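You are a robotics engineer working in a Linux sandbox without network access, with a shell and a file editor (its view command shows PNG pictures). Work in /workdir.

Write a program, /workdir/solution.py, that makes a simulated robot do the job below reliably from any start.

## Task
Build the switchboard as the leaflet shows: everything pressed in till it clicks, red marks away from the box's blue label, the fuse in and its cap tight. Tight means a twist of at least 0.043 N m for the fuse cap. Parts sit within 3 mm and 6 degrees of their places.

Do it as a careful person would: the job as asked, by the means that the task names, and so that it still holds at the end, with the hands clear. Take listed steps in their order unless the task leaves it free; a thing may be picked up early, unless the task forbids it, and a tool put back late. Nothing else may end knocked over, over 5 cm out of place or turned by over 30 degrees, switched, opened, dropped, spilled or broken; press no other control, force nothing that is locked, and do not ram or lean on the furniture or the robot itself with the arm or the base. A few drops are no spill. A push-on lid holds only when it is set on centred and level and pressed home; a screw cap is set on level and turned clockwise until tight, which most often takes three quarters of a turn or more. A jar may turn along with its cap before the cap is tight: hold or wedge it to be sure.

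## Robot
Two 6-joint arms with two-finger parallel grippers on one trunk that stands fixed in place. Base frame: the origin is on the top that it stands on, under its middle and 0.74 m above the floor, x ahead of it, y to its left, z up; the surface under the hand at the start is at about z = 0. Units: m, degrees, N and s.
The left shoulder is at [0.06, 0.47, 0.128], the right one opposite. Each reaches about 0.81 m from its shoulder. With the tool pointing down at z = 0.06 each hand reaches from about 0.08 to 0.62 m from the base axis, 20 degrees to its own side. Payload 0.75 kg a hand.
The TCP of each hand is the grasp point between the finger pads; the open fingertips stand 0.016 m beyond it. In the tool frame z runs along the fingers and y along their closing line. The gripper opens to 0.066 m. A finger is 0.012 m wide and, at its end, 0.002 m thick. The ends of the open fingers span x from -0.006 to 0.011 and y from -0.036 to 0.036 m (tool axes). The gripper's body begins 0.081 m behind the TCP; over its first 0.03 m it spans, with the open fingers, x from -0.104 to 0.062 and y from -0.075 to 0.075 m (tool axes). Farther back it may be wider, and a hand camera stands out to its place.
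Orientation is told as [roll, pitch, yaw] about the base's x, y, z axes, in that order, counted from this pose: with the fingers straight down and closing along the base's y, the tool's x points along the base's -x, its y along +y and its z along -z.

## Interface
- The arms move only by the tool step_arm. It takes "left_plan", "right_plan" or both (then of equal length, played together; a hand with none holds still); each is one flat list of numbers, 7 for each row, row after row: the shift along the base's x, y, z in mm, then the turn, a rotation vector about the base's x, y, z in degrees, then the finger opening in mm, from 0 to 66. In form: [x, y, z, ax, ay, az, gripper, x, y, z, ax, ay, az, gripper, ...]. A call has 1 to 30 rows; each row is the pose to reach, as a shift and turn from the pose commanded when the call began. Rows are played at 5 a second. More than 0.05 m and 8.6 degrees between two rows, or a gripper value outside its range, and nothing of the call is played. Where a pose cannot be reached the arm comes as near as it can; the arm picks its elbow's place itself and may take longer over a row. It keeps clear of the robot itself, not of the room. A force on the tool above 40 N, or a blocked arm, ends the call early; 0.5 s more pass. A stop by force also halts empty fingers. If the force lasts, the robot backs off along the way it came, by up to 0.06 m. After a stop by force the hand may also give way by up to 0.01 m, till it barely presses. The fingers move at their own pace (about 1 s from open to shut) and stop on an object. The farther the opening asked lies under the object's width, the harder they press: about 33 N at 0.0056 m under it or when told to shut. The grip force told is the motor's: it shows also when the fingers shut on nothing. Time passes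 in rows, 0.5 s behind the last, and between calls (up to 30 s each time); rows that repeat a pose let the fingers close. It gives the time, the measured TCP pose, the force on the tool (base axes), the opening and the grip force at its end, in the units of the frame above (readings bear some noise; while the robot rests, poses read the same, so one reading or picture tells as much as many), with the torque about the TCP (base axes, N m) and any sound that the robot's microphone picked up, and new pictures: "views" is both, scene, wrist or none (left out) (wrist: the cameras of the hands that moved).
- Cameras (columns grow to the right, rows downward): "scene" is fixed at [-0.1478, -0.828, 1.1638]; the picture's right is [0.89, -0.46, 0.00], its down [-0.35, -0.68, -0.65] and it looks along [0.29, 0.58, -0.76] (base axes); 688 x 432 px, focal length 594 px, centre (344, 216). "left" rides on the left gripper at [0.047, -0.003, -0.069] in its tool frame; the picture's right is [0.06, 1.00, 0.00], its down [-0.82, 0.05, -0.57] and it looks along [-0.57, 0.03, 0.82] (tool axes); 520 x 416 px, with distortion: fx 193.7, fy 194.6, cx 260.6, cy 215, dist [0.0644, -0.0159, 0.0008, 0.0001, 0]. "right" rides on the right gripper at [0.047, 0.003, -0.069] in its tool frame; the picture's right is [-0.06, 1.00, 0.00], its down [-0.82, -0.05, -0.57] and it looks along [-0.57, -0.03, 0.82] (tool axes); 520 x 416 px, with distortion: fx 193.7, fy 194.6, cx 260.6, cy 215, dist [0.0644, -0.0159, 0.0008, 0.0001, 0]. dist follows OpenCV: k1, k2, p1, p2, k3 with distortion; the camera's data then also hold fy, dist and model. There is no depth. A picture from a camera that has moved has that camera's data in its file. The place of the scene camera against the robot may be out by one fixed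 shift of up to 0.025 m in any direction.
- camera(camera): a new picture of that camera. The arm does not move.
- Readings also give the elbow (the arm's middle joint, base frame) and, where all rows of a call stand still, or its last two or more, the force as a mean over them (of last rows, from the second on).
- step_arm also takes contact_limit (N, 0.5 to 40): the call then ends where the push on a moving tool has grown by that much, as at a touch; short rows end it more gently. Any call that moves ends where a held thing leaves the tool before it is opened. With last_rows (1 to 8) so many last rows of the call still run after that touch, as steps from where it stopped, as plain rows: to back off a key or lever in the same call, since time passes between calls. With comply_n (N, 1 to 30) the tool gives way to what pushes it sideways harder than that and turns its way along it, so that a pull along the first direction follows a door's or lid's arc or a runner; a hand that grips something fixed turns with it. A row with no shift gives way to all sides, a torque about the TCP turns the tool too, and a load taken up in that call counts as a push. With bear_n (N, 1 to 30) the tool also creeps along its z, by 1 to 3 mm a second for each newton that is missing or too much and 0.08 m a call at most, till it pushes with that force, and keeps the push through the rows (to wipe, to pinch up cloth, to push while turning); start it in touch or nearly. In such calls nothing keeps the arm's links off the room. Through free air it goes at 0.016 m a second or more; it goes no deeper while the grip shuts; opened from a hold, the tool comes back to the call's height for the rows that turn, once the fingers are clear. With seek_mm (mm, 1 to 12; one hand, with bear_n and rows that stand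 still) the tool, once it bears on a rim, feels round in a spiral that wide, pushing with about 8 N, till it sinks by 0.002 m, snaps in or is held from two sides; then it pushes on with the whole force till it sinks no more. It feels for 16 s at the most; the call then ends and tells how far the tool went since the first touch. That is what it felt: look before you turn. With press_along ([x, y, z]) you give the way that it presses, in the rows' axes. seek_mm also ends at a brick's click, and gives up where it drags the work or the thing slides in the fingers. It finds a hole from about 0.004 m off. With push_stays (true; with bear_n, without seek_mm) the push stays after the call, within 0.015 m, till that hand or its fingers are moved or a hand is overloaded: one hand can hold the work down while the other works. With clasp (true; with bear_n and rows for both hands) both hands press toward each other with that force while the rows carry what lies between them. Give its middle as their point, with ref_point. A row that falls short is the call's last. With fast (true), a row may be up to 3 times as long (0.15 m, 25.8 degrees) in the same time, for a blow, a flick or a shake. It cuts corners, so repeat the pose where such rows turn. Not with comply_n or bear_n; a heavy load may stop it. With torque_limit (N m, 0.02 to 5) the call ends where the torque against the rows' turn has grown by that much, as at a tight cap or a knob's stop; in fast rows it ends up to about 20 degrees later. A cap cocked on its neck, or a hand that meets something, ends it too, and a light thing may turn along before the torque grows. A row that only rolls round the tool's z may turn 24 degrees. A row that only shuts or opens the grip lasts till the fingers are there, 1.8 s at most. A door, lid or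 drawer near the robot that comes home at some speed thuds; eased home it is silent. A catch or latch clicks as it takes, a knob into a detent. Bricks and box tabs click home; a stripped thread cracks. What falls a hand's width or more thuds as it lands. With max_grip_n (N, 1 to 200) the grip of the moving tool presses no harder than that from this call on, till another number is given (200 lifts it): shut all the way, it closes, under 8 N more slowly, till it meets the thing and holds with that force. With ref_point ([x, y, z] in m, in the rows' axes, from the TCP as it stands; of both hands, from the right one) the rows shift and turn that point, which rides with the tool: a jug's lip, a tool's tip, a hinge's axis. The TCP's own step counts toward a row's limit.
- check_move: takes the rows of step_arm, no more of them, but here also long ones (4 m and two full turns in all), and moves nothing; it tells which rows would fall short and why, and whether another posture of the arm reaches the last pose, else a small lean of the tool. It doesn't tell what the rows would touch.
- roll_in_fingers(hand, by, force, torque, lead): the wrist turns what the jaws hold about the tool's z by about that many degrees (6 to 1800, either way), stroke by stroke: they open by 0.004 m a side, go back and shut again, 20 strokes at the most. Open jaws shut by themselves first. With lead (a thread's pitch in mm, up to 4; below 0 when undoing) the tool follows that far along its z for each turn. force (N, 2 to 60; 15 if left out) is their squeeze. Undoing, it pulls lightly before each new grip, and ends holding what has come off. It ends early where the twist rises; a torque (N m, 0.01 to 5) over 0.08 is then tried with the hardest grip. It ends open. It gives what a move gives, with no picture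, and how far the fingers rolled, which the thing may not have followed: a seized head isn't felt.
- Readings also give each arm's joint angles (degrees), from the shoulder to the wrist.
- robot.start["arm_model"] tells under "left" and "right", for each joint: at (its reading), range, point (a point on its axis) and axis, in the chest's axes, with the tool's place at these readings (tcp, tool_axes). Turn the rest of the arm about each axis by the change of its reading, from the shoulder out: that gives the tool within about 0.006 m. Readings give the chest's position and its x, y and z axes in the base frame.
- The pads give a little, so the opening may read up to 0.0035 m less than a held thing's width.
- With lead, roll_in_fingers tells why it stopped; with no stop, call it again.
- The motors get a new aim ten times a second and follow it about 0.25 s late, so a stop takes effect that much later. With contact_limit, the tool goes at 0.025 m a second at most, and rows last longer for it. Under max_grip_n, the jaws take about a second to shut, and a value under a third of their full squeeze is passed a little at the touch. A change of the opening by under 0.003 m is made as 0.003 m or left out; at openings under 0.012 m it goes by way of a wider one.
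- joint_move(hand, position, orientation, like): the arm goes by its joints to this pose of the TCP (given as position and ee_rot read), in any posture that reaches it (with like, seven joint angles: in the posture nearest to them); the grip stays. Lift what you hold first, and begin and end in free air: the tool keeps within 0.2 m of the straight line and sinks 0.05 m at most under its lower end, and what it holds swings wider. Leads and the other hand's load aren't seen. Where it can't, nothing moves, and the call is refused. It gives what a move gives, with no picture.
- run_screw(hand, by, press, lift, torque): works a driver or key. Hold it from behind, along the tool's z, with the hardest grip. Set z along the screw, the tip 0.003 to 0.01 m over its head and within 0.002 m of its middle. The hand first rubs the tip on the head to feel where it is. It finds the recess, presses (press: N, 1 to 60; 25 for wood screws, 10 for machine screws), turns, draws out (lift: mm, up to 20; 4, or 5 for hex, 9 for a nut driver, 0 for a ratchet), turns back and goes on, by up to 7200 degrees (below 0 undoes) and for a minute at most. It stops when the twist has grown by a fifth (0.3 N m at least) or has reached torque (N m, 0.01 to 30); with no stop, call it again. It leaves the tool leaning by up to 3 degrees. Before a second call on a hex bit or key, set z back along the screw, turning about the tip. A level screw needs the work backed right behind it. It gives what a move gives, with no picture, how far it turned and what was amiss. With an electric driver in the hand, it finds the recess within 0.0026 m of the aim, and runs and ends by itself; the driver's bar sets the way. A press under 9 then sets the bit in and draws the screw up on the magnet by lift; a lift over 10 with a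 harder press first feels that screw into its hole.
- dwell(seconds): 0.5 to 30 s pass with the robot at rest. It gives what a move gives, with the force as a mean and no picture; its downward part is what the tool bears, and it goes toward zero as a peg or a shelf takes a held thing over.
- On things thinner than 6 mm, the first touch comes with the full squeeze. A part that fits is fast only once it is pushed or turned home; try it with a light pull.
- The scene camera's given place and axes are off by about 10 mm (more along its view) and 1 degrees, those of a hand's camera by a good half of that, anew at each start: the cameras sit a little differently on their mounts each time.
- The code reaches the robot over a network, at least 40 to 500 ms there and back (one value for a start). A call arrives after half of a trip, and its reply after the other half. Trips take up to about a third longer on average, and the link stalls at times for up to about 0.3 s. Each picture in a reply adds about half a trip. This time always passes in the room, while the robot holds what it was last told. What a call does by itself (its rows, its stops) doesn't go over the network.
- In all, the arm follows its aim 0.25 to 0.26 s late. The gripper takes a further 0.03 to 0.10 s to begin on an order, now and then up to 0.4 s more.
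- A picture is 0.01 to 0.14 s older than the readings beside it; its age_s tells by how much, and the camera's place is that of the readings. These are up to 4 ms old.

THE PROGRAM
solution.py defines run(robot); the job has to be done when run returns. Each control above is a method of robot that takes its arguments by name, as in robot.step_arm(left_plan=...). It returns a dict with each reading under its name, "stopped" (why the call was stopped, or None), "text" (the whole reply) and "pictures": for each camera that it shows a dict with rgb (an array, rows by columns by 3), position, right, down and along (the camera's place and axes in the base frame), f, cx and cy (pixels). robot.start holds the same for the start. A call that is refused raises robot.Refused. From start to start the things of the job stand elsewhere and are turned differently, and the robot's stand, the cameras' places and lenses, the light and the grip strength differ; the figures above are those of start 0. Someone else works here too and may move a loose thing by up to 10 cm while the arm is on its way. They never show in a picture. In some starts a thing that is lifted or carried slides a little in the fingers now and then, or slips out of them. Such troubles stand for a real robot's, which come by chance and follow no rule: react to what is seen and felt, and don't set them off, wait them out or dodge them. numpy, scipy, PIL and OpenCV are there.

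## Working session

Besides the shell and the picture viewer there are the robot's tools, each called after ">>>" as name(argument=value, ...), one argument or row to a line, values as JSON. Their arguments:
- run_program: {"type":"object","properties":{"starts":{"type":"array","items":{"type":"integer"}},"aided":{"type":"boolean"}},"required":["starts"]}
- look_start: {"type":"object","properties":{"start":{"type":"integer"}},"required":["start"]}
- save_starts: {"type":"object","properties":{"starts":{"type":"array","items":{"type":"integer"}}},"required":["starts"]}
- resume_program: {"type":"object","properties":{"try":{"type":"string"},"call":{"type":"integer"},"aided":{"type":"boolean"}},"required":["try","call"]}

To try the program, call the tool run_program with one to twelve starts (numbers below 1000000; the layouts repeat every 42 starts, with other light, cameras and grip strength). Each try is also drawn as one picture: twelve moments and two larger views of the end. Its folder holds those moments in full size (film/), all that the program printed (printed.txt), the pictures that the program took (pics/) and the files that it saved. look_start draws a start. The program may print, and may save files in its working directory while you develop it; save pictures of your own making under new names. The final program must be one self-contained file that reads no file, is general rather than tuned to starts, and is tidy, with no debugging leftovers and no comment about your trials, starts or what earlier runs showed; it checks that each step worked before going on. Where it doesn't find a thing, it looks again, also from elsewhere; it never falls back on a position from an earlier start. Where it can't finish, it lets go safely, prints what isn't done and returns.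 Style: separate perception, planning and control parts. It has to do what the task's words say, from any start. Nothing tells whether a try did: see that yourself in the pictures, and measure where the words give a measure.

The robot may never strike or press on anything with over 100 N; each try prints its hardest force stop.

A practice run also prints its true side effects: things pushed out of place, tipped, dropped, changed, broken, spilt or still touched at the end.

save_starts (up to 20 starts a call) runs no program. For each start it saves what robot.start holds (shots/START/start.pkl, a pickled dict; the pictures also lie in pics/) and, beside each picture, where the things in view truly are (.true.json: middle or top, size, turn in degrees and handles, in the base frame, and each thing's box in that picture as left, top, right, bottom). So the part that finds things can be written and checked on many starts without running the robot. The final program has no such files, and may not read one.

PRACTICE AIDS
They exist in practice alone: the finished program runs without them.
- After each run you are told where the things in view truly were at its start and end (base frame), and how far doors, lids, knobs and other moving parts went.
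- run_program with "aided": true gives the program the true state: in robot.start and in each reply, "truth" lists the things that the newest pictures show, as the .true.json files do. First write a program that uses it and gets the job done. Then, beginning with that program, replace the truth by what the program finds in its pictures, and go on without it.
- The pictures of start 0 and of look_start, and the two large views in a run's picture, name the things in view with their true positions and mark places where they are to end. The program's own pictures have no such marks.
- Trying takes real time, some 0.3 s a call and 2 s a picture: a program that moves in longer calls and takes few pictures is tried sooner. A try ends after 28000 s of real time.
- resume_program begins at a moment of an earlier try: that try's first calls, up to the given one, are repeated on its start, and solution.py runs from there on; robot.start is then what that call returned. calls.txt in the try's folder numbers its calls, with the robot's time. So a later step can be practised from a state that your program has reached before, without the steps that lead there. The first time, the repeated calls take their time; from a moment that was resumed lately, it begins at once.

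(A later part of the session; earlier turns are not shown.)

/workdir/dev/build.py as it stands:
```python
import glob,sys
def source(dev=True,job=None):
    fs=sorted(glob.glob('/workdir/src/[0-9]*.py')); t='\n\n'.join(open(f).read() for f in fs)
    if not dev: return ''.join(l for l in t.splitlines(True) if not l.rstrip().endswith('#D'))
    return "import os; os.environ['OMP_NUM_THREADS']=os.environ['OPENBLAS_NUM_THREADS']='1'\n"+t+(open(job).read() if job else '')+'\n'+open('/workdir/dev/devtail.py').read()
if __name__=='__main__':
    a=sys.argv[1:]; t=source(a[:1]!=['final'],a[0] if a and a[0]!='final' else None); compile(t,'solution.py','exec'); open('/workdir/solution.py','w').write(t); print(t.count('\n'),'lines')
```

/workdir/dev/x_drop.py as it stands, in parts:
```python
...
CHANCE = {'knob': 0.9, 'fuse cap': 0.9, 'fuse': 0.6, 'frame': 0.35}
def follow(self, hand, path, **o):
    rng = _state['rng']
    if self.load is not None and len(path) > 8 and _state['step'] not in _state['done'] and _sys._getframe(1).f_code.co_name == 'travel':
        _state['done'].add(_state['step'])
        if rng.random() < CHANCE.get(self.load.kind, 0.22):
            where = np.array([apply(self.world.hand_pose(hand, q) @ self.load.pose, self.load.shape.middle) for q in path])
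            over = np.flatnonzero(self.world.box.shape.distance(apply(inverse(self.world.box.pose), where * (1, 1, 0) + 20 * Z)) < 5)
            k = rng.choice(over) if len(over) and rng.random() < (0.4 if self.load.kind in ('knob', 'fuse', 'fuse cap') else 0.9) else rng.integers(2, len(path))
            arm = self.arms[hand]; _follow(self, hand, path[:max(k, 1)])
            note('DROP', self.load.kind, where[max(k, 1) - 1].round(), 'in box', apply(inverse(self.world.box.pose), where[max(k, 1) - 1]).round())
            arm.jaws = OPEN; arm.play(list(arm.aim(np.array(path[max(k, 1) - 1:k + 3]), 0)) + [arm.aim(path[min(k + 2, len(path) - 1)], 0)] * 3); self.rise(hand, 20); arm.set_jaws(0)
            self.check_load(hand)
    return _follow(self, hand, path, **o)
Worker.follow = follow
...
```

```bash
cd /workdir; dev/n 051_start330 0 3000 150 | grep -v "WIDE\|cpu\|gone\|   bear" | head -50
```

```text
[833 p0]   plan fuse 6.00 [('r', 0, 0, 0.0), ('r', 1, 0, 0.0)] 2 2
[836 p1]   take fuse 16 True [-0.18  0.58  0.15 -0.32  0.02  0.2 ]
[838 p2]   take fuse 0 True [-0.06  0.56  0.29 -0.29 -0.01  0.17]
[840 p2]   grip [-0.08  0.67 -0.21] opening 4.80 6
[842 p3]    measure block False score 0.18 len 220 in 0.91 shown 0.95 d [-0.09  0.06  0.06 -0.   -0.04 -0.06]
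[842 p3]   held [-0.08  0.   -0.21  0.    0.    0.  ]
[842 p3]   plan fuse 0.00 [('r', 1, 0, 0.0)] 1 1
[849 p4]   SEARCH fuse [ 372.32 -390.55    0.  ] [[407.0, -10.0, 17.0], [553.0, -161.0, 19.0], [571.0, 99.0, 15.0], [-42.0, -188.0, 12.0], [377.0, 370
[858 p7]   FALLEN? fuse 3 0.37 0.91 middle [ 351.23 -407.94   33.81] tilt 0.52
[871 p11]   FALLEN? fuse 7 0.48 0.92 middle [ 351.05 -408.35   33.75] tilt 2.17
[871 p11]   plan fuse 6.00 [('r', 0, 0, 0.0), ('r', 1, 0, 0.0)] 2 2
[873 p12]    SLID fuse True 0.83 0.98 [-0.03 -0.54 -1.15 -0.89 -0.01 -0.1 ]
[873 p12]   take fuse 16 True [-0.02 -0.46 -0.92 -0.89 -0.02 -0.  ]
[875 p13]   take fuse 0 True [-0.12 -0.26 -0.68 -0.4   0.21 -0.  ]
[877 p13]   grip [-0.27 -0.04 -0.16] opening 4.80 6
[879 p14]   held [-0.27  0.   -0.16  0.    0.    0.  ]
[879 p14]   plan fuse 0.00 [('r', 1, 0, 0.0)] 1 1
[884 p16]   align [-0.81 -0.15  0.23 -0.07  0.04  0.04] [ 0.04  0.11  0.05  0.1  -0.01 -0.01] False
[894 p16]   insert [0. 0. 0.] [-0.6  -0.21 -0.4  -0.13  0.03 -0.07]
[894 p16]   inserted [-0.6  -0.21 -0.4  -0.13  0.03 -0.07]
[897 p17]    measure fuse False score 0.43 len 39 in 0.72 shown 0.59 d [-0.16  0.15 -0.24 -0.34 -0.36  0.03]
[901 p19]   SEATED fuse [-0.01  0.06  0.03 -0.09 -0.02  0.  ]
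[901 p19] CHECKPOINT 0 call 901
[901 p19] CRASH Traceback (most recent call last):
```

```bash
cd /workdir; sed -i 's/def follow(self, hand, path, \*\*o):/def follow(self, hand, path, free):/; s/_follow(self, hand, path\[:max(k, 1)\])/_follow(self, hand, path[:max(k, 1)], True)/; s/_follow(self, hand, path, \*\*o)/_follow(self, hand, path, free)/' dev/x_drop.py; sed -i "s/^CHANCE = .*/CHANCE = {'knob': 0.5, 'fuse cap': 0.5, 'fuse': 0.6, 'frame': 0.4}/; s/CHANCE.get(self.load.kind, 0.22)/CHANCE.get(self.load.kind, 0.15)/" dev/x_drop.py; python dev/build.py dev/x_drop.py; cat dev/sum.sh
```

```text
2742 lines
#!/bin/bash
cd /workdir; for d in runs/$1_*; do echo "== $d"; grep -E "TROUBLE|WIDE|CRASH|SEARCH|SLID|gone|stop |SEATED (cap|knob)|refind|route|cpu|check " $d/notes.txt | cut -c1-${2:-150}; echo "hops: $(grep -c '  insert \[' $d/notes.txt) fails: $(grep -c 'False score' $d/notes.txt)"; done; date
```

>>> run_program(
  starts=[340,341,342,343,344,345,346,347],
)

```text
start 340: the program ran to its end; ended at 2288 s after 1422 calls; force stops 0; side effects: none; picture: runs/052_start340/film.png
truly, at the start (base frame, m): switchboard box middle [0.298, 0.117, 0.02], turned 8.0 degrees; cartridge fuse middle [0.257, -0.254, 0.021], turned -80.0 degrees; switch module middle [0.271, 0.313, 0.011], turned -151.0 degrees; socket module middle [0.093, 0.052, 0.016], turned -34.0 degrees; switch module middle [0.254, -0.089, 0.011], turned 108.0 degrees; fuse holder module middle [0.079, -0.072, 0.011], turned -83.0 degrees; pilot light module middle [0.147, 0.372, 0.01], turned -102.0 degrees; switch module middle [0.0, 0.266, 0.011], turned 39.0 degrees; bell push module middle [0.204, 0.272, 0.01], turned -98.0 degrees; fan regulator module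 middle [0.176, -0.196, 0.021], turned 65.0 degrees; regulator knob middle [-0.01, -0.259, 0.008], turned 126.0 degrees; fuse cap middle [0.405, -0.166, 0.009], turned 101.0 degrees; cover frame middle [0.428, 0.315, 0.004], turned -93.0 degrees; cover frame middle [0.389, -0.353, 0.004], turned -114.0 degrees; switchboard leaflet middle [0.563, -0.019, 0.133], turned -90.0 degrees; fuse block middle [0.257, -0.254, 0.008], turned -80.0 degrees
truly, at the end (base frame, m): switchboard box middle [0.298, 0.114, 0.02], turned 8.0 degrees; switch module middle [0.237, 0.145, 0.035], turned 8.0 degrees; socket module middle [0.27, 0.15, 0.034], turned 8.0 degrees; switch module middle [0.304, 0.154, 0.036], turned 8.0 degrees; socket module middle [0.337, 0.159, 0.034], turned 8.0 degrees; fuse holder module middle [0.247, 0.068, 0.036], turned 8.0 degrees; pilot light module middle [0.27, 0.071, 0.034], turned -172.0 degrees; switch module middle [0.292, 0.074, 0.035], turned 8.0 degrees; bell push module middle [0.314, 0.077, 0.035], turned 8.0 degrees; fan regulator module middle [0.348, 0.081, 0.039], turned 8.0 degrees; regulator knob middle [0.348, 0.081, 0.058], turned 8.0 degrees; fuse cap middle [0.247, 0.068, 0.058], turned -111.0 degrees; cover frame middle [0.293, 0.153, 0.044], turned 8.0 degrees; cover frame middle [0.303, 0.075, 0.044], turned -172.0 degrees; lamp oil bowl middle [0.28, 0.515, 0.012], turned -90.0 degrees; lamp finial middle [0.3, 0.625, 0.024], turned -90.0 degrees

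start 341: the program ran to its end; ended at 3203 s after 1524 calls; force stops 0; side effects: none; picture: runs/052_start341/film.png
truly, at the start (base frame, m): switchboard box middle [0.353, 0.07, 0.02], turned 175.0 degrees; cartridge fuse middle [0.347, -0.294, 0.021], turned -79.0 degrees; switch module middle [0.291, 0.268, 0.011], turned 0.0 degrees; socket module middle [0.056, -0.309, 0.016], turned 53.0 degrees; switch module middle [0.065, 0.314, 0.011], turned 156.0 degrees; socket module middle [0.159, -0.228, 0.016], turned -155.0 degrees; fuse holder module middle [0.311, 0.393, 0.011], turned -130.0 degrees; pilot light module middle [0.117, 0.041, 0.01], turned 153.0 degrees; switch module middle [0.175, 0.126, 0.011], turned -63.0 degrees; bell push module middle [0.374, 0.405, 0.01], turned 5.0 degrees; fan regulator module middle [0.253, -0.184, 0.021], turned -44.0 degrees; regulator knob middle [0.215, -0.009, 0.008], turned -176.0 degrees; fuse cap middle [0.232, -0.057, 0.009], turned 136.0 degrees; cover frame middle [0.435, 0.261, 0.004], turned 66.0 degrees; cover frame middle [0.408, -0.158, 0.004], turned -143.0 degrees; switchboard leaflet middle [0.619, 0.055, 0.133], turned -90.0 degrees
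truly, at the end (base frame, m): switchboard box middle [0.358, 0.065, 0.02], turned 173.0 degrees; switch module middle [0.373, 0.102, 0.036], turned 173.0 degrees; socket module middle [0.308, 0.032, 0.034], turned 173.0 degrees; switch module middle [0.342, 0.028, 0.036], turned 173.0 degrees; socket module middle [0.375, 0.024, 0.034], turned 173.0 degrees; fuse holder module middle [0.418, 0.097, 0.036], turned -7.0 degrees; pilot light module middle [0.396, 0.1, 0.034], turned 173.0 degrees; switch module middle [0.409, 0.02, 0.036], turned 173.0 degrees; bell push module middle [0.351, 0.106, 0.035], turned 173.0 degrees; fan regulator module middle [0.318, 0.109, 0.039], turned 173.0 degrees; regulator knob middle [0.318, 0.109, 0.058], turned 171.0 degrees; fuse cap middle [0.418, 0.097, 0.058], turned -95.0 degrees; cover frame middle [0.362, 0.104, 0.044], turned -7.0 degrees; cover frame middle [0.353, 0.026, 0.044], turned 173.0 degrees; lamp oil bowl middle [0.33, 0.565, 0.012], turned -90.0 degrees; wide lamp collar middle [0.21, 0.57, 0.006], turned -90.0 degrees

start 342: the program ran to its end; ended at 2008 s after 1082 calls; force stops 0; side effects: none; picture: runs/052_start342/film.png
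truly, at the start (base frame, m): switchboard box middle [0.351, -0.047, 0.02], turned 73.0 degrees; cartridge fuse middle [0.431, -0.404, 0.021], turned -52.0 degrees; switch module middle [0.51, 0.028, 0.011], turned -56.0 degrees; socket module middle [0.344, -0.296, 0.016], turned 8.0 degrees; switch module middle [0.072, 0.117, 0.011], turned -159.0 degrees; socket module middle [0.508, -0.252, 0.016], turned 88.0 degrees; fuse holder module middle [0.334, 0.226, 0.011], turned -177.0 degrees; switch module middle [0.149, 0.052, 0.011], turned 109.0 degrees; bell push module middle [0.312, 0.112, 0.01], turned 58.0 degrees; fan regulator module middle [0.386, -0.199, 0.021], turned 4.0 degrees; regulator knob middle [0.499, -0.151, 0.008], turned -35.0 degrees; fuse cap middle [0.188, -0.182, 0.009], turned -167.0 degrees; cover frame middle [0.489, 0.222, 0.004], turned -157.0 degrees; cover frame middle [0.305, -0.56, 0.004], turned -21.0 degrees; fuse block middle [0.431, -0.404, 0.008], turned -52.0 degrees; switchboard leaflet middle [0.669, -0.095, 0.133], turned -90.0 degrees
truly, at the end (base frame, m): switchboard box middle [0.349, -0.051, 0.02], turned 72.0 degrees; cartridge fuse middle [0.369, -0.116, 0.045], turned 160.0 degrees; switch module middle [0.294, -0.092, 0.036], turned 72.0 degrees; socket module middle [0.326, 0.004, 0.034], turned 72.0 degrees; switch module middle [0.382, -0.073, 0.035], turned 72.0 degrees; socket module middle [0.305, -0.06, 0.034], turned 72.0 degrees; fuse holder module middle [0.368, -0.116, 0.036], turned 72.0 degrees; pilot light module middle [0.376, -0.095, 0.034], turned -108.0 degrees; switch module middle [0.315, -0.028, 0.035], turned 72.0 degrees; bell push module middle [0.39, -0.052, 0.035], turned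 72.0 degrees; fan regulator module middle [0.4, -0.02, 0.039], turned 72.0 degrees; regulator knob middle [0.4, -0.02, 0.058], turned 72.0 degrees; fuse cap middle [0.368, -0.116, 0.058], turned 118.0 degrees; cover frame middle [0.386, -0.063, 0.044], turned -108.0 degrees; cover frame middle [0.312, -0.039, 0.044], turned 72.0 degrees; long lamp stem middle [0.26, 0.5, 0.04], turned -90.0 degrees

start 343: the program ran to its end; ended at 2107 s after 1222 calls; force stops 0; side effects: none; picture: runs/052_start343/film.png
truly, at the start (base frame, m): switchboard box middle [0.29, 0.08, 0.02], turned 103.0 degrees; cartridge fuse middle [0.269, -0.289, 0.021], turned -86.0 degrees; switch module middle [0.406, 0.294, 0.011], turned -167.0 degrees; socket module middle [0.099, -0.237, 0.016], turned 160.0 degrees; switch module middle [0.453, 0.031, 0.011], turned -88.0 degrees; socket module middle [0.117, 0.029, 0.016], turned -32.0 degrees; fuse holder module middle [0.098, 0.253, 0.011], turned 171.0 degrees; pilot light module middle [0.076, 0.131, 0.01], turned -38.0 degrees; switch module middle [0.208, 0.331, 0.011], turned -3.0 degrees; bell push module middle [0.259, 0.27, 0.01], turned 95.0 degrees; fan regulator module middle [0.197, -0.388, 0.021], turned 82.0 degrees; regulator knob middle [0.181, -0.095, 0.008], turned 168.0 degrees; fuse cap middle [0.448, -0.032, 0.009], turned 80.0 degrees; cover frame middle [0.332, 0.427, 0.004], turned 176.0 degrees; cover frame middle [0.529, -0.244, 0.004], turned 166.0 degrees; fuse block middle [0.269, -0.289, 0.008], turned -86.0 degrees
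truly, at the end (base frame, m): switchboard box middle [0.289, 0.079, 0.02], turned 103.0 degrees; switch module middle [0.249, 0.081, 0.036], turned 103.0 degrees; socket module middle [0.241, 0.114, 0.034], turned 103.0 degrees; switch module middle [0.263, 0.015, 0.036], turned 102.0 degrees; socket module middle [0.256, 0.048, 0.034], turned 103.0 degrees; fuse holder module middle [0.339, 0.032, 0.036], turned 102.0 degrees; pilot light module middle [0.334, 0.054, 0.034], turned -77.0 degrees; switch module middle [0.33, 0.076, 0.036], turned 103.0 degrees; bell push module middle [0.325, 0.098, 0.035], turned 103.0 degrees; fan regulator module middle [0.317, 0.131, 0.039], turned 103.0 degrees; regulator knob middle [0.317, 0.131, 0.058], turned 99.0 degrees; fuse cap middle [0.339, 0.032, 0.058], turned 155.0 degrees; cover frame middle [0.327, 0.087, 0.044], turned -78.0 degrees; cover frame middle [0.251, 0.07, 0.044], turned 102.0 degrees; lamp oil bowl middle [0.33, 0.565, 0.012], turned -90.0 degrees; wide lamp collar middle [0.21, 0.57, 0.006], turned -90.0 degrees

start 344: the program ran to its end; ended at 3036 s after 1454 calls; force stops 0; side effects: none; picture: runs/052_start344/film.png
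truly, at the start (base frame, m): switchboard box middle [0.25, -0.169, 0.02], turned -180.0 degrees; switch module middle [0.447, -0.057, 0.011], turned 42.0 degrees; socket module middle [0.46, -0.142, 0.016], turned -97.0 degrees; switch module middle [0.175, -0.019, 0.011], turned 13.0 degrees; socket module middle [0.2, -0.34, 0.016], turned 104.0 degrees; fuse holder module middle [0.199, 0.232, 0.011], turned 23.0 degrees; pilot light module middle [0.438, -0.212, 0.01], turned 135.0 degrees; switch module middle [0.222, 0.088, 0.011], turned 112.0 degrees; bell push module middle [0.367, -0.041, 0.01], turned -113.0 degrees; fan regulator module middle [0.378, -0.294, 0.021], turned -115.0 degrees; regulator knob middle [0.366, -0.558, 0.008], turned 174.0 degrees; cover frame middle [0.398, 0.191, 0.004], turned 89.0 degrees; cover frame middle [0.243, -0.554, 0.004], turned 121.0 degrees; switchboard leaflet middle [0.613, -0.134, 0.133], turned -89.0 degrees; lamp oil bowl middle [0.33, 0.365, 0.012], turned -90.0 degrees; fuse block middle [0.448, -0.464, 0.008], turned -65.0 degrees
truly, at the end (base frame, m): switchboard box middle [0.247, -0.166, 0.02], turned 176.0 degrees; cartridge fuse middle [0.462, -0.145, 0.003], turned 70.0 degrees; switch module middle [0.3, -0.209, 0.035], turned 176.0 degrees; socket module middle [0.266, -0.206, 0.034], turned 176.0 degrees; switch module middle [0.261, -0.128, 0.035], turned 176.0 degrees; socket module middle [0.199, -0.201, 0.034], turned 176.0 degrees; fuse holder module middle [0.306, -0.132, 0.036], turned -5.0 degrees; pilot light module middle [0.283, -0.13, 0.034], turned 176.0 degrees; switch module middle [0.232, -0.204, 0.035], turned 176.0 degrees; bell push module middle [0.238, -0.126,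 0.035], turned 176.0 degrees; fan regulator module middle [0.205, -0.123, 0.039], turned 175.0 degrees; regulator knob middle [0.205, -0.123, 0.058], turned 174.0 degrees; fuse cap middle [0.306, -0.132, 0.058], turned 60.0 degrees; cover frame middle [0.25, -0.127, 0.044], turned 176.0 degrees; cover frame middle [0.244, -0.205, 0.044], turned 175.0 degrees; lamp finial middle [0.35, 0.475, 0.024], turned -90.0 degrees

start 345: the program ran to its end; ended at 2850 s after 1523 calls; force stops 0; side effects: none; picture: runs/052_start345/film.png
truly, at the start (base frame, m): switchboard box middle [0.27, -0.032, 0.02], turned 105.0 degrees; cartridge fuse middle [0.286, -0.326, 0.021], turned -111.0 degrees; switch module middle [0.427, -0.026, 0.011], turned -58.0 degrees; socket module middle [0.098, -0.21, 0.016], turned 173.0 degrees; switch module middle [0.035, 0.112, 0.011], turned -16.0 degrees; socket module middle [0.224, -0.446, 0.016], turned 21.0 degrees; fuse holder module middle [0.047, 0.193, 0.011], turned -92.0 degrees; pilot light module middle [0.468, 0.045, 0.01], turned 159.0 degrees; switch module middle [0.11, 0.02, 0.011], turned -103.0 degrees; bell push module middle [0.334, 0.22, 0.01], turned 118.0 degrees; fan regulator module middle [0.423, -0.165, 0.021], turned 67.0 degrees; regulator knob middle [0.226, -0.306, 0.008], turned 85.0 degrees; fuse cap middle [0.191, -0.22, 0.009], turned 90.0 degrees; cover frame middle [0.51, 0.271, 0.004], turned 4.0 degrees; cover frame middle [0.414, -0.388, 0.004], turned 144.0 degrees; fuse block middle [0.286, -0.326, 0.008], turned -111.0 degrees
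truly, at the end (base frame, m): switchboard box middle [0.272, -0.035, 0.02], turned 105.0 degrees; switch module middle [0.249, -0.099, 0.036], turned 105.0 degrees; socket module middle [0.24, -0.067, 0.034], turned 105.0 degrees; switch module middle [0.312, -0.035, 0.035], turned 105.0 degrees; socket module middle [0.223, -0.001, 0.034], turned 105.0 degrees; fuse holder module middle [0.324, -0.079, 0.036], turned 105.0 degrees; pilot light module middle [0.318, -0.057, 0.034], turned 105.0 degrees; switch module middle [0.232, -0.034, 0.036], turned 105.0 degrees; bell push module middle [0.307, -0.013, 0.035], turned 105.0 degrees; fan regulator module middle [0.298, 0.019, 0.039], turned 105.0 degrees; regulator knob middle [0.298, 0.019, 0.058], turned 103.0 degrees; fuse cap middle [0.324, -0.079, 0.058], turned 41.0 degrees; cover frame middle [0.31, -0.024, 0.044], turned -75.0 degrees; cover frame middle [0.234, -0.045, 0.044], turned 105.0 degrees; lamp oil bowl middle [0.33, 0.465, 0.012], turned -90.0 degrees; long lamp stem middle [0.21, 0.55, 0.04], turned -90.0 degrees

start 346: the program ran to its end; ended at 2653 s after 1206 calls; force stops 0; side effects: none; picture: runs/052_start346/film.png
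truly, at the start (base frame, m): switchboard box middle [0.389, -0.02, 0.02], turned 3.0 degrees; cartridge fuse middle [0.227, -0.185, 0.021], turned -106.0 degrees; switch module middle [0.327, 0.322, 0.011], turned -91.0 degrees; socket module middle [0.115, -0.084, 0.016], turned 28.0 degrees; switch module middle [0.426, 0.391, 0.011], turned -166.0 degrees; socket module middle [0.467, -0.184, 0.016], turned 129.0 degrees; fuse holder module middle [0.513, 0.154, 0.011], turned -7.0 degrees; pilot light module middle [0.541, 0.033, 0.01], turned 11.0 degrees; switch module middle [0.307, 0.238, 0.011], turned -29.0 degrees; bell push module middle [0.129, 0.123, 0.01], turned 15.0 degrees; fan regulator module middle [0.475, -0.372, 0.021], turned 35.0 degrees; regulator knob middle [0.214, 0.027, 0.008], turned 79.0 degrees; fuse cap middle [0.19, -0.035, 0.009], turned -70.0 degrees; cover frame middle [0.502, 0.283, 0.004], turned 89.0 degrees; cover frame middle [0.282, -0.462, 0.004], turned 176.0 degrees; fuse block middle [0.227, -0.185, 0.008], turned -106.0 degrees
truly, at the end (base frame, m): switchboard box middle [0.388, -0.021, 0.02], turned 1.0 degrees; cartridge fuse middle [0.332, -0.061, 0.045], turned 29.0 degrees; switch module middle [0.331, 0.017, 0.035], turned 1.0 degrees; fuse holder module middle [0.332, -0.061, 0.036], turned -179.0 degrees; pilot light module middle [0.355, -0.061, 0.034], turned -179.0 degrees; switch module middle [0.377, -0.06, 0.036], turned 1.0 degrees; bell push module middle [0.4, -0.06, 0.035], turned 1.0 degrees; fan regulator module middle [0.434, -0.059, 0.039], turned 1.0 degrees; regulator knob middle [0.434, -0.059, 0.058], turned -2.0 degrees; fuse cap middle [0.332, -0.061, 0.058], turned 55.0 degrees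; cover frame middle [0.387, 0.018, 0.044], turned -179.0 degrees; cover frame middle [0.389, -0.06, 0.044], turned -179.0 degrees; wide lamp collar middle [0.26, 0.52, 0.006], turned -90.0 degrees; long lamp stem middle [0.26, 0.6, 0.04], turned -90.0 degrees; lamp oil bowl middle [0.38, 0.515, 0.012], turned -90.0 degrees; lamp finial middle [0.4, 0.625, 0.024], turned -90.0 degrees

start 347: the program ran to its end; ended at 2412 s after 1292 calls; force stops 0; side effects: none; picture: runs/052_start347/film.png
truly, at the start (base frame, m): switchboard box middle [0.357, 0.025, 0.02], turned 176.0 degrees; cartridge fuse middle [0.265, -0.239, 0.021], turned -126.0 degrees; switch module middle [0.327, 0.169, 0.011], turned -9.0 degrees; socket module middle [0.138, -0.052, 0.016], turned 64.0 degrees; switch module middle [0.205, 0.376, 0.011], turned 102.0 degrees; socket module middle [0.119, -0.178, 0.016], turned 136.0 degrees; fuse holder module middle [0.5, 0.01, 0.011], turned 62.0 degrees; pilot light module middle [0.41, 0.19, 0.01], turned 93.0 degrees; switch module middle [0.511, 0.138, 0.011], turned -96.0 degrees; bell push module middle [0.453, 0.253, 0.01], turned 33.0 degrees; fan regulator module middle [0.287, -0.137, 0.021], turned -86.0 degrees; regulator knob middle [0.259, 0.244, 0.008], turned 75.0 degrees; fuse cap middle [0.437, -0.318, 0.009], turned 132.0 degrees; cover frame middle [0.401, 0.378, 0.004], turned 97.0 degrees; cover frame middle [0.464, -0.168, 0.004], turned -67.0 degrees; fuse block middle [0.265, -0.239, 0.008], turned -126.0 degrees
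truly, at the end (base frame, m): switchboard box middle [0.357, 0.025, 0.02], turned 175.0 degrees; switch module middle [0.41, -0.018, 0.035], turned 175.0 degrees; socket module middle [0.376, -0.016, 0.034], turned 175.0 degrees; switch module middle [0.371, 0.063, 0.036], turned 175.0 degrees; socket module middle [0.309, -0.01, 0.034], turned 175.0 degrees; fuse holder module middle [0.416, 0.059, 0.036], turned -5.0 degrees; pilot light module middle [0.394, 0.061, 0.034], turned 175.0 degrees; switch module middle [0.343, -0.013, 0.035], turned 176.0 degrees; bell push module middle [0.349, 0.065, 0.035], turned 175.0 degrees; fan regulator module middle [0.315, 0.068, 0.039], turned 175.0 degrees; regulator knob middle [0.315, 0.068, 0.058], turned 174.0 degrees; fuse cap middle [0.416, 0.059, 0.058], turned -98.0 degrees; cover frame middle [0.36, 0.064, 0.044], turned -5.0 degrees; cover frame middle [0.354, -0.014, 0.044], turned 175.0 degrees; wide lamp collar middle [0.26, 0.57, 0.006], turned -90.0 degrees; long lamp stem middle [0.26, 0.65, 0.04], turned -90.0 degrees
```

```bash
cd /workdir; grep -H "TROUBLE\|DROP\|stop \|CRASH" runs/052*/notes.txt | sed 's#runs/052_start##; s#/notes.txt##' | grep -v "slipped out\|left the tool" | cut -c1-130; n=$(grep "CHECKPOINT 2 " runs/052_start344/notes.txt | awk '{print $NF}'); dev/n 052_start344 $n $((n+110)) 160 | grep -v "WIDE\|cpu\|gone\|   bear"
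```

```text
340:[98 p35] DROP switch [229. -57.  56.] in box [ -92. -166.   56.]
340:[685 p148] DROP bell push [184. 272.  87.] in box [-92. 165.  87.]
340:[851 p179] DROP frame [ 312. -262.  207.] in box [ -41. -381.  207.]
340:[991 p198] TROUBLE the frame did not click
340:[1152 p227] DROP knob [310.   9. 234.] in box [  -4. -113.  234.]
340:[1199 p237] DROP fuse [ 283. -164.   84.] in box [ -55. -281.   84.]
341:[95 p35] DROP switch [394. 354.  69.] in box [ -13. -287.   69.]
341:[176 p54] DROP socket [354.  20.  94.] in box [-2. 49. 94.]
341:[739 p168] DROP frame [362.  18.  87.] in box [-10.  50.  87.]
341:[910 p202] DROP fuse cap [308. -13.  92.] in box [42. 86. 92.]
341:[932 p206] TROUBLE the fuse cap is not clearly seen
341:[944 p209] TROUBLE the grip on the fuse cap is wrong
341:[1190 p247] TROUBLE the fuse cap is not where it was left
342:[157 p49] DROP socket [ 345. -145.  136.] in box [-95. -21. 136.]
342:[288 p76] DROP socket [296. -83. 142.] in box [-48.  44. 141.]
343:[155 p47] TROUBLE the socket is not where or what it seemed
343:[725 p167] DROP bell push [239. 235.  88.] in box [163.  17.  88.]
343:[954 p210] DROP knob [294.  47. 102.] in box [-32.   4. 102.]
344:[287 p76] DROP socket [ 203. -208.  130.] in box [ 45.  39. 130.]
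344:[771 p173] DROP frame [300. 246. 208.] in box [ -55. -415.  208.]
344:[886 p201] DROP knob [ 356. -289.   94.] in box [-108.  120.   94.]
344:[926 p211] DROP fuse [ 444. -386.  126.] in box [-195.  218.  126.]
344:[981 p225] DROP fuse cap [ 163. -133.   99.] in box [ 84. -38.  99.]
344:[1048 p236] TROUBLE the fuse cap is not where or what it seemed
344:[1066 p239] TROUBLE the grip on the fuse cap is wrong
344:[1079 p242] TROUBLE the grip on the fuse cap is wrong
344:[1093 p245] TROUBLE the grip on the fuse cap is wrong
344:[1203 p258] TROUBLE the fuse cap is not where it was left
345:[352 p80] stop left left hand out of reach, approached as far as the arm can: row 1 (row 1: the arm would meet the robot's bod
345:[352 p80] TROUBLE the hand could not get down to the fuse holder
345:[590 p124] DROP switch [ 35. 111.  99.] in box [205. 184.  99.]
345:[865 p175] DROP frame [351.  13.  88.] in box [ 19. -90.  89.]
345:[1011 p192] TROUBLE the frame did not click
345:[1118 p216] DROP knob [ 310. -106.  103.] in box [-82. -17. 103.]
345:[1140 p219] TROUBLE the knob is not clearly seen
345:[1181 p227] TROUBLE the knob is not clearly seen
345:[1281 p246] DROP fuse [ 304. -300.   70.] in box [-266.   46.   70.]
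346:[95 p35] DROP switch [307. 239.  92.] in box [-67. 263.  92.]
346:[359 p89] DROP fuse holder [461.  80. 123.] in box [ 78.  93. 123.]
346:[796 p172] DROP frame [436. -66.  94.] in box [ 48. -49.  94.]
346:[844 p180] TROUBLE the frame is not clearly seen
346:[862 p185] DROP frame [474. -93.  95.] in box [ 84. -77.  95.]
346:[944 p202] DROP fuse [ 252. -149.  134.] in box [-140. -123.  134.]
346:[979 p209] TROUBLE the fuse is not where or what it seemed
347:[159 p48] DROP socket [285. -17. 135.] in box [ 77.  46. 135.]
347:[573 p127] DROP switch [211. 337.  80.] in box [ 184. -300.   80.]
347:[820 p176] DROP frame [370.  59.  87.] in box [  0. -39.  87.]
347:[940 p203] DROP fuse [ 314. -185.  124.] in box [ 33. 209. 124.]
347:[992 p215] DROP fuse cap [458. -28.  81.] in box [-96.  40.  81.]
347:[1014 p219] TROUBLE no way was found to move the fuse cap
347:[1025 p222] TROUBLE no way was found to move the fuse cap
347:[1040 p226] TROUBLE the grip on the fuse cap is wrong
347:[1044 p227] TROUBLE the fuse cap is not clearly seen
347:[1047 p228] TROUBLE the fuse cap is not clearly seen
347:[1108 p243] TROUBLE the box had moved
[916 p208]   SEATED knob knob True [ 0.11 -0.08 -0.81  0.08  0.23 -0.22]
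[916 p208] CHECKPOINT 2 call 916
[916 p208]   plan fuse 6.00 [('r', 0, 0, 0.0), ('r', 1, 0, 0.0)] 2 2
[919 p209]   take fuse 16 True [ 0.2  -0.05 -0.04 -0.08  0.61 -0.08]
[921 p210]   take fuse 0 True [ 0.17 -0.04  0.03 -0.02  0.54 -0.13]
[923 p210]   grip [-0.56 -0.15  0.66] opening 4.60 6
[925 p211]   held [-0.56  0.    0.66  0.    0.    0.  ]
[925 p211]   plan fuse 0.00 [('r', 1, 0, 0.0)] 1 1
[926 p211] DROP fuse [ 444. -386.  126.] in box [-195.  218.  126.]
[927 p211]     heard heard: thud
[929 p211] TROUBLE the fuse slipped out of the fingers
[929 p211]   SEARCH fuse [ 432.43 -330.5     0.  ] [[211.0, 371.0, 10.0], [272.0, 225.0, 13.0], [339.0, 320.0, 12.0], [345.0, 464.0, 12.0], [292.0, 345.0, 12.0]
[937 p214]   FALLEN? fuse 3 0.35 0.86 middle [ 443.96 -386.3    16.42] tilt 4.43
[941 p216]   adopt? fuse True [ 449. -380.    3.] score 0.87 in 0.66 around 1.00 shown 1.00 0
[941 p216]   plan fuse 27.25 [('r', 0, 45, 5.3), ('r', 1, 44, 12.0)] 19 2
[944 p217]   take fuse 16 True [-0.    0.41 -0.01  1.2  -0.02 -0.  ]
[946 p218]    SLID fuse True 0.33 0.76 [ 0.24 -1.13  0.02  2.69  1.35  1.18]
[946 p218]   take fuse 0 True [ 0.13 -1.01  0.67  3.28  2.2   0.02]
[949 p218]   grip [-0.27 -0.    0.14] opening 4.90 6
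[951 p219]   held [-0.27  0.    0.14  0.    0.    0.  ]
[951 p219]   plan fuse 11.95 [('r', 1, 44, 12.0)] 1 1
[956 p221]   align [-0.17 -0.33 -1.    0.05 -0.05 -0.09] [-0.13 -0.09  0.11 -0.02  0.01  0.02] False
[965 p221]   insert [0. 0. 0.] [-0.26 -0.26 -0.35  0.07 -0.16  0.1 ]
[965 p221]   inserted [-0.26 -0.26 -0.35  0.07 -0.16  0.1 ]
[968 p222]   SEATED fuse [ 0.02 -0.06  0.07  0.05  0.02  0.  ]
[968 p222] CHECKPOINT 1 call 968
[969 p222]   plan fuse cap 6.00 [('r', 0, 0, 0.0), ('r', 1, 0, 0.0)] 2 2
[973 p223]   take fuse cap 16 True [-0.1   0.02 -0.05  0.06  0.04 -0.  ]
[975 p224]   take fuse cap 0 True [-0.14  0.04 -0.08  0.11  0.03 -0.  ]
[977 p224]   grip [-0.55 -0.15  0.08] opening 17.70 18.30
[979 p225]   held [-0.4   0.    0.55  0.07 -0.39 -0.  ]
[979 p225]   plan fuse cap 0.00 [('r', 1, 0, 0.0)] 1 1
[981 p225] DROP fuse cap [ 163. -133.   99.] in box [ 84. -38.  99.]
[982 p225]     heard heard: thud
[984 p225] TROUBLE the fuse cap slipped out of the fingers
[984 p225]   SEARCH fuse cap [ 199.61 -127.57    0.  ] [[211.0, 371.0, 10.0], [272.0, 225.0, 13.0], [339.0, 320.0, 12.0], [345.0, 464.0, 12.0], [292.0, 345.0, 1
[988 p226]   adopt? fuse cap True [ 141. -134.    9.] score 0.65 in 0.82 around 0.92 shown 0.99 0
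[994 p226]   plan fuse cap 45.38 [('r', 0, 0, 2.4), ('r', 4, 0, 1.8), ('l', 4, 37, 1.4), ('l', 3, 52, 6.2), ('r', 3, 52, 6.2), ('r', 2, 37, 1.3)] 61 6
[1001 p227]    SLID fuse cap True 0.44 0.93 [-0.45 -1.73 -4.54 -0.45  3.57 -0.43]
[1001 p227]   take fuse cap 16 True [-0.29 -1.65 -4.2  -1.22  4.52 -0.  ]
[1003 p228]   take fuse cap 0 False [-0.31 -1.68 -4.16 -1.22  4.52 -0.  ]
[1005 p228]   grip [ 0.15  0.48 -0.08] opening 17.40 18.30
[1007 p229]   held [ 0.25  0.13  1.29  0.23 -1.17 -0.  ]
[1012 p229]   plan fuse cap 35.34 [('r', 10, 1, 0.2), ('l', 10, 37, 1.4), ('l', 3, 52, 6.2), ('r', 3, 52, 6.2), ('r', 2, 37, 1.3)] 60 5
[1018 p230]   set down [-0.85 -0.06 -2.96 -0.06 -0.17 -0.19]
[1024 p231]   plan fuse cap 35.21 [('l', 0, 37, 1.4), ('l', 3, 52, 6.2), ('r', 3, 52, 6.2), ('r', 2, 37, 1.3)] 61 4
```

```bash
cd /workdir; dev/n 052_start344 1024 1290 150 | grep -v "WIDE\|cpu\|   bear\|twist\|take" | head -70; dev/pp 052_start344 968 1030 1046 1110 1125 1200
```

```text
[1024 p231]   plan fuse cap 35.21 [('l', 0, 37, 1.4), ('l', 3, 52, 6.2), ('r', 3, 52, 6.2), ('r', 2, 37, 1.3)] 61 4
[1033 p233]    measure fuse cap False score 0.42 len 199 in 0.94 shown 1.00 d [-0.12  0.4  -2.13 -0.13  0.13  0.02]
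[1033 p233]    measure fuse cap False score 0.42 len 197 in 0.96 shown 1.00 d [-0.97  0.39 -1.07 -0.01 -0.04  0.02]
[1035 p233]   grip [-0.15  0.74  0.23] opening 17.10 18.30
[1037 p234]   held [ 0.62  0.09 -2.45  0.    0.86  0.  ]
[1040 p234]   plan fuse cap 23.81 [('l', 3, 53, 6.2), ('r', 3, 52, 6.2), ('r', 2, 37, 1.3)] 46 3
[1046 p235]   set down [-2.93  0.09 -0.17  0.11  0.02  0.07]
[1048 p236]    measure fuse cap False score 0.37 len 320 in 0.86 shown 1.00 d [ 0.7  -1.47 -1.4  -1.71  0.4  -0.12]
[1048 p236]    measure fuse cap False score 0.35 len 288 in 0.86 shown 1.00 d [-0.21 -0.51 -2.37  0.99 -0.37  0.06]
[1048 p236]   adopt? fuse cap True [121.  77.   7.] score 0.51 in 0.86 around 0.75 shown 1.00 1
[1048 p236] TROUBLE the fuse cap is not where or what it seemed
[1050 p236]   plan fuse cap 6.00 [('r', 0, 0, 0.0), ('r', 1, 0, 0.0)] 2 2
[1063 p238]   grip [-0.78  0.01  0.16] opening 22.60 18.30
[1066 p239] TROUBLE the grip on the fuse cap is wrong
[1068 p239]   plan fuse cap 6.00 [('r', 0, 0, 0.0), ('r', 1, 0, 0.0)] 2 4
[1076 p241]   grip [-0.36 -0.33 -0.52] opening 22.30 18.30
[1079 p242] TROUBLE the grip on the fuse cap is wrong
[1081 p242]   plan fuse cap 6.00 [('r', 0, 0, 0.0), ('r', 1, 0, 0.0)] 2 6
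[1090 p244]   grip [-0.2   0.25  0.52] opening 22.90 18.30
[1093 p245] TROUBLE the grip on the fuse cap is wrong
[1095 p245]   plan fuse cap 6.00 [('r', 0, 0, 0.0), ('r', 1, 0, 0.0)] 2 8
[1100 p247]    measure fuse cap False score 0.37 len 99 in 0.83 shown 1.00 d [ 0.27  0.29 -0.73 -0.32 -0.35  0.03]
[1102 p247]   grip [-0.69 -0.46 -1.01] opening 21.70 18.30
[1104 p248]    measure fuse cap False score 0.38 len 86 in 0.81 shown 0.94 d [ 0.58 -0.09  0.03  0.08  0.11 -0.  ]
[1104 p248]   held [-0.69  0.   -1.01  0.    0.    0.  ]
[1104 p248]   plan fuse cap 0.00 [('r', 1, 0, 0.0)] 1 1
[1108 p249]    measure fuse cap False score 0.22 len 91 in 0.82 shown 0.93 d [ 0.18 -0.78 -0.46  0.83  0.11 -0.06]
[1108 p249]   stroke right 336 [ 0.  0. -1.]
[1110 p250]    measure fuse cap False score 0.38 len 85 in 0.87 shown 0.95 d [ 0.94  0.06 -0.53  0.02 -0.19  0.01]
[1112 p251]    measure fuse cap False score 0.23 len 75 in 0.85 shown 0.93 d [-0.41 -1.09 -0.77  0.63 -0.2   0.06]
[1112 p251]   align [0.12 1.13 1.24 0.26 0.03 0.1 ] [ 0.02 -0.09  0.06  0.    0.   -0.  ] False
[1122 p251]    borne 5.54 [0.5 1.1 7.7]
[1123 p251]   insert [0. 0. 0.] [-0.85 -0.73  5.89 -0.26  0.44  0.04]
[1124 p252]    measure fuse cap False score 0.37 len 93 in 0.87 shown 0.95 d [ 1.28  0.12 -1.14  0.13 -0.45 -0.02]
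[1124 p252]   inserted [-0.64 -0.85  6.02 -0.21  0.35  0.08]
[1192 p256]   stroke right 336 [ 0.  0. -1.]
[1203 p258] TROUBLE the fuse cap is not where it was left
[1203 p258]   SEARCH fuse cap [ 303.37 -129.89    0.  ] [[211.0, 371.0, 10.0], [206.0, -75.0, 12.0], [272.0, 225.0, 13.0], [339.0, 320.0, 12.0], [345.
[1219 p261]   FALLEN? fuse cap 3 0.87 0.94 middle [ 301.53 -130.09   61.27] tilt 90.00
[1234 p265]   FALLEN? fuse cap 7 0.74 0.92 middle [ 301.57 -130.85   61.41] tilt 89.27
[1236 p265]   plan fuse cap 16.65 [('l', 0, 46, 3.1), ('l', 2, 45, 1.6), ('r', 2, 0, 0.0), ('r', 1, 0, 0.0)] 18 8
[1246 p267]   grip [-0.75 -0.23 -0.06] opening 18.00 18.30
[1248 p268]   held [-0.82  0.02  0.16  0.04  0.49 -0.04]
[1250 p268]   plan fuse cap 7.86 [('l', 2, 45, 1.9), ('r', 2, 0, 0.0), ('r', 1, 0, 0.0)] 9 7
[1256 p269]   set down [ 0.14  0.47 -0.34  0.31  0.05  0.16]
[1259 p270]   plan fuse cap 6.00 [('r', 0, 0, 0.0), ('r', 1, 0, 0.0)] 2 4
[1272 p272]   grip [-0.03 -0.84  0.53] opening 17.40 18.30
[1274 p273]   held [-0.38 -0.06  0.72 -0.   -0.26 -0.  ]
[1274 p273]   plan fuse cap 0.00 [('r', 1, 0, 0.0)] 1 1
[1277 p274]   stroke right 344 [-0. -0. -1.]
[1283 p276]    SLID fuse cap False 0.92 1.00 [-0.01  0.05 -0.09 -0.2  -0.12  0.07]
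[1283 p276]   align [-0.87 -0.3   0.15 -0.08 -0.12  0.18] [-0.01  0.04 -0.15 -0.08 -0.27 -0.01] True
```

View /workdir/m1.png

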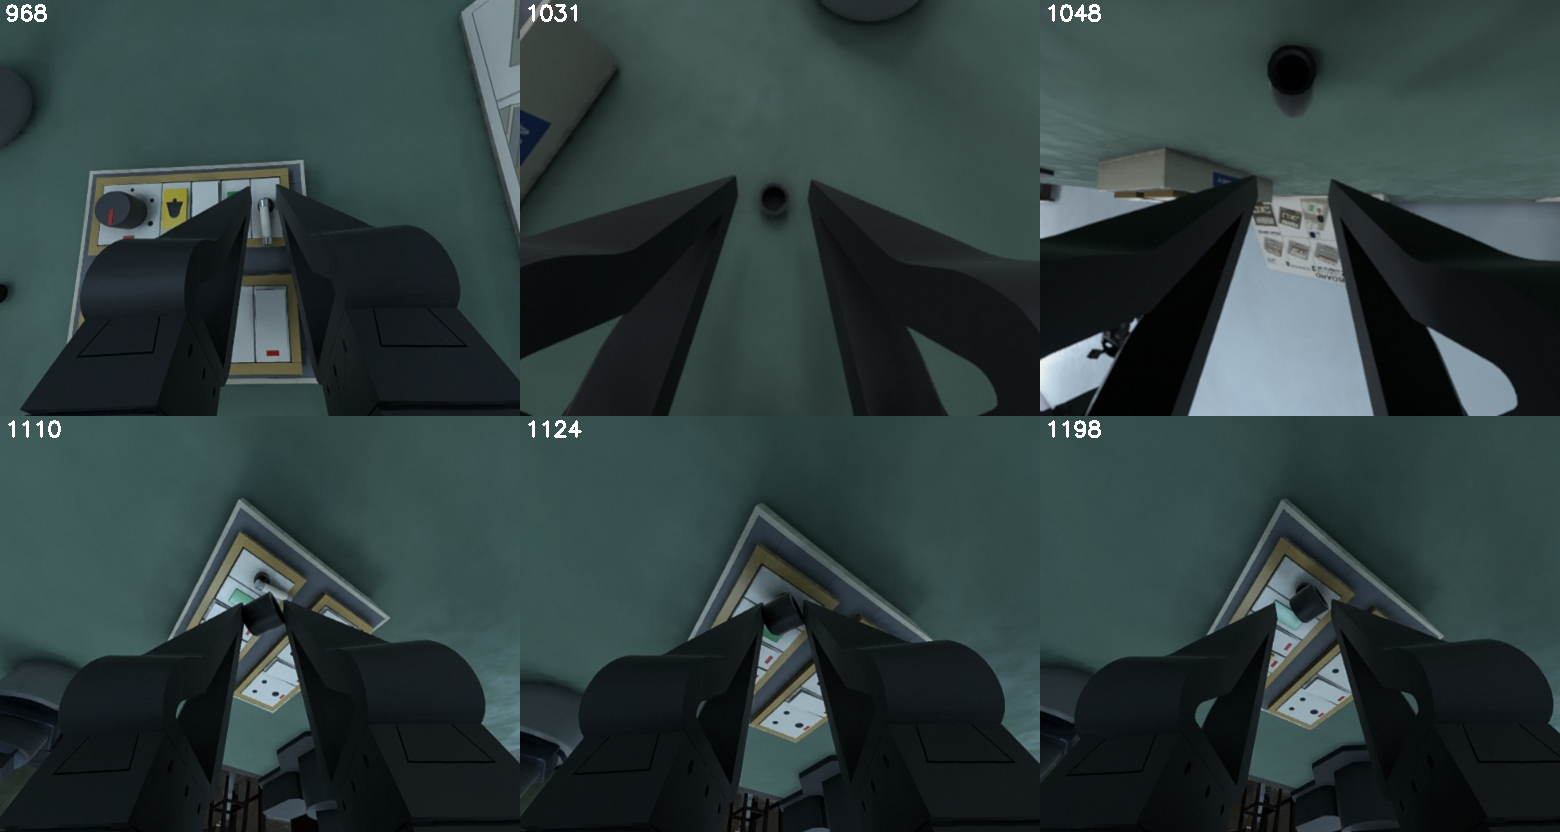

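```bash
cd /workdir; ls; ls dev; wc -l src/*
```

```text
dev
m1.png
pics
runs
shots
solution.py
src
start0
__pycache__
arm.pkl
base.py
both.sh
build.py
devtail.py
drop.sh
e
ed.py
fing.pkl
follows.pkl
go.sh
kin.py
layouts.pkl
ld.py
lg.py
m0.png
m1.png
m2.png
m3.png
miss_013_start18.png
miss_013_start40.png
mont.py
n
o1.txt
o2.txt
obs.pkl
off.py
plot.py
pp
replay.py
src_019
src_028
src_032
src_034
src_041
src_044
sum.sh
t1.py
t10.py
t11.py
t12.py
t13.py
t14.py
t15.py
t16.py
t17.py
t18.py
t19.py
t2.py
t20.py
t21.py
t22.py
t23.py
t24.py
t25.py
t26.py
t27.py
t28.py
t29.py
t3.py
t30.py
t31.py
t32.py
t33.py
t34.py
t35.py
t36.py
t37.py
t38.py
t39.py
t4.py
t40.py
t41.py
t42.py
t43.py
t44.py
t45.py
t46.py
t47.py
t48.py
t49.py
t5.py
t50.py
t51.py
t52.py
t53.py
t54.py
t55.py
t56.py
t57.py
t58.py
t59.py
t6.py
t60.py
t61.py
t62.py
t7.py
t8.py
t9.py
vis.py
x_329.py
x_cap.py
x_cases.py
x_drop.py
x_flip0.py
x_frame.py
x_fric.py
x_fuse.py
x_go.py
x_ins.py
x_near.py
x_probe.py
x_rest.py
x_stiff.py
x_survey.py
    33 src/00_head.py
   144 src/10_geometry.py
   179 src/20_parts.py
   439 src/30_vision.py
   522 src/35_world.py
   450 src/40_planning.py
   117 src/50_control.py
   514 src/55_skills.py
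   239 src/60_job.py
  2637 total
```

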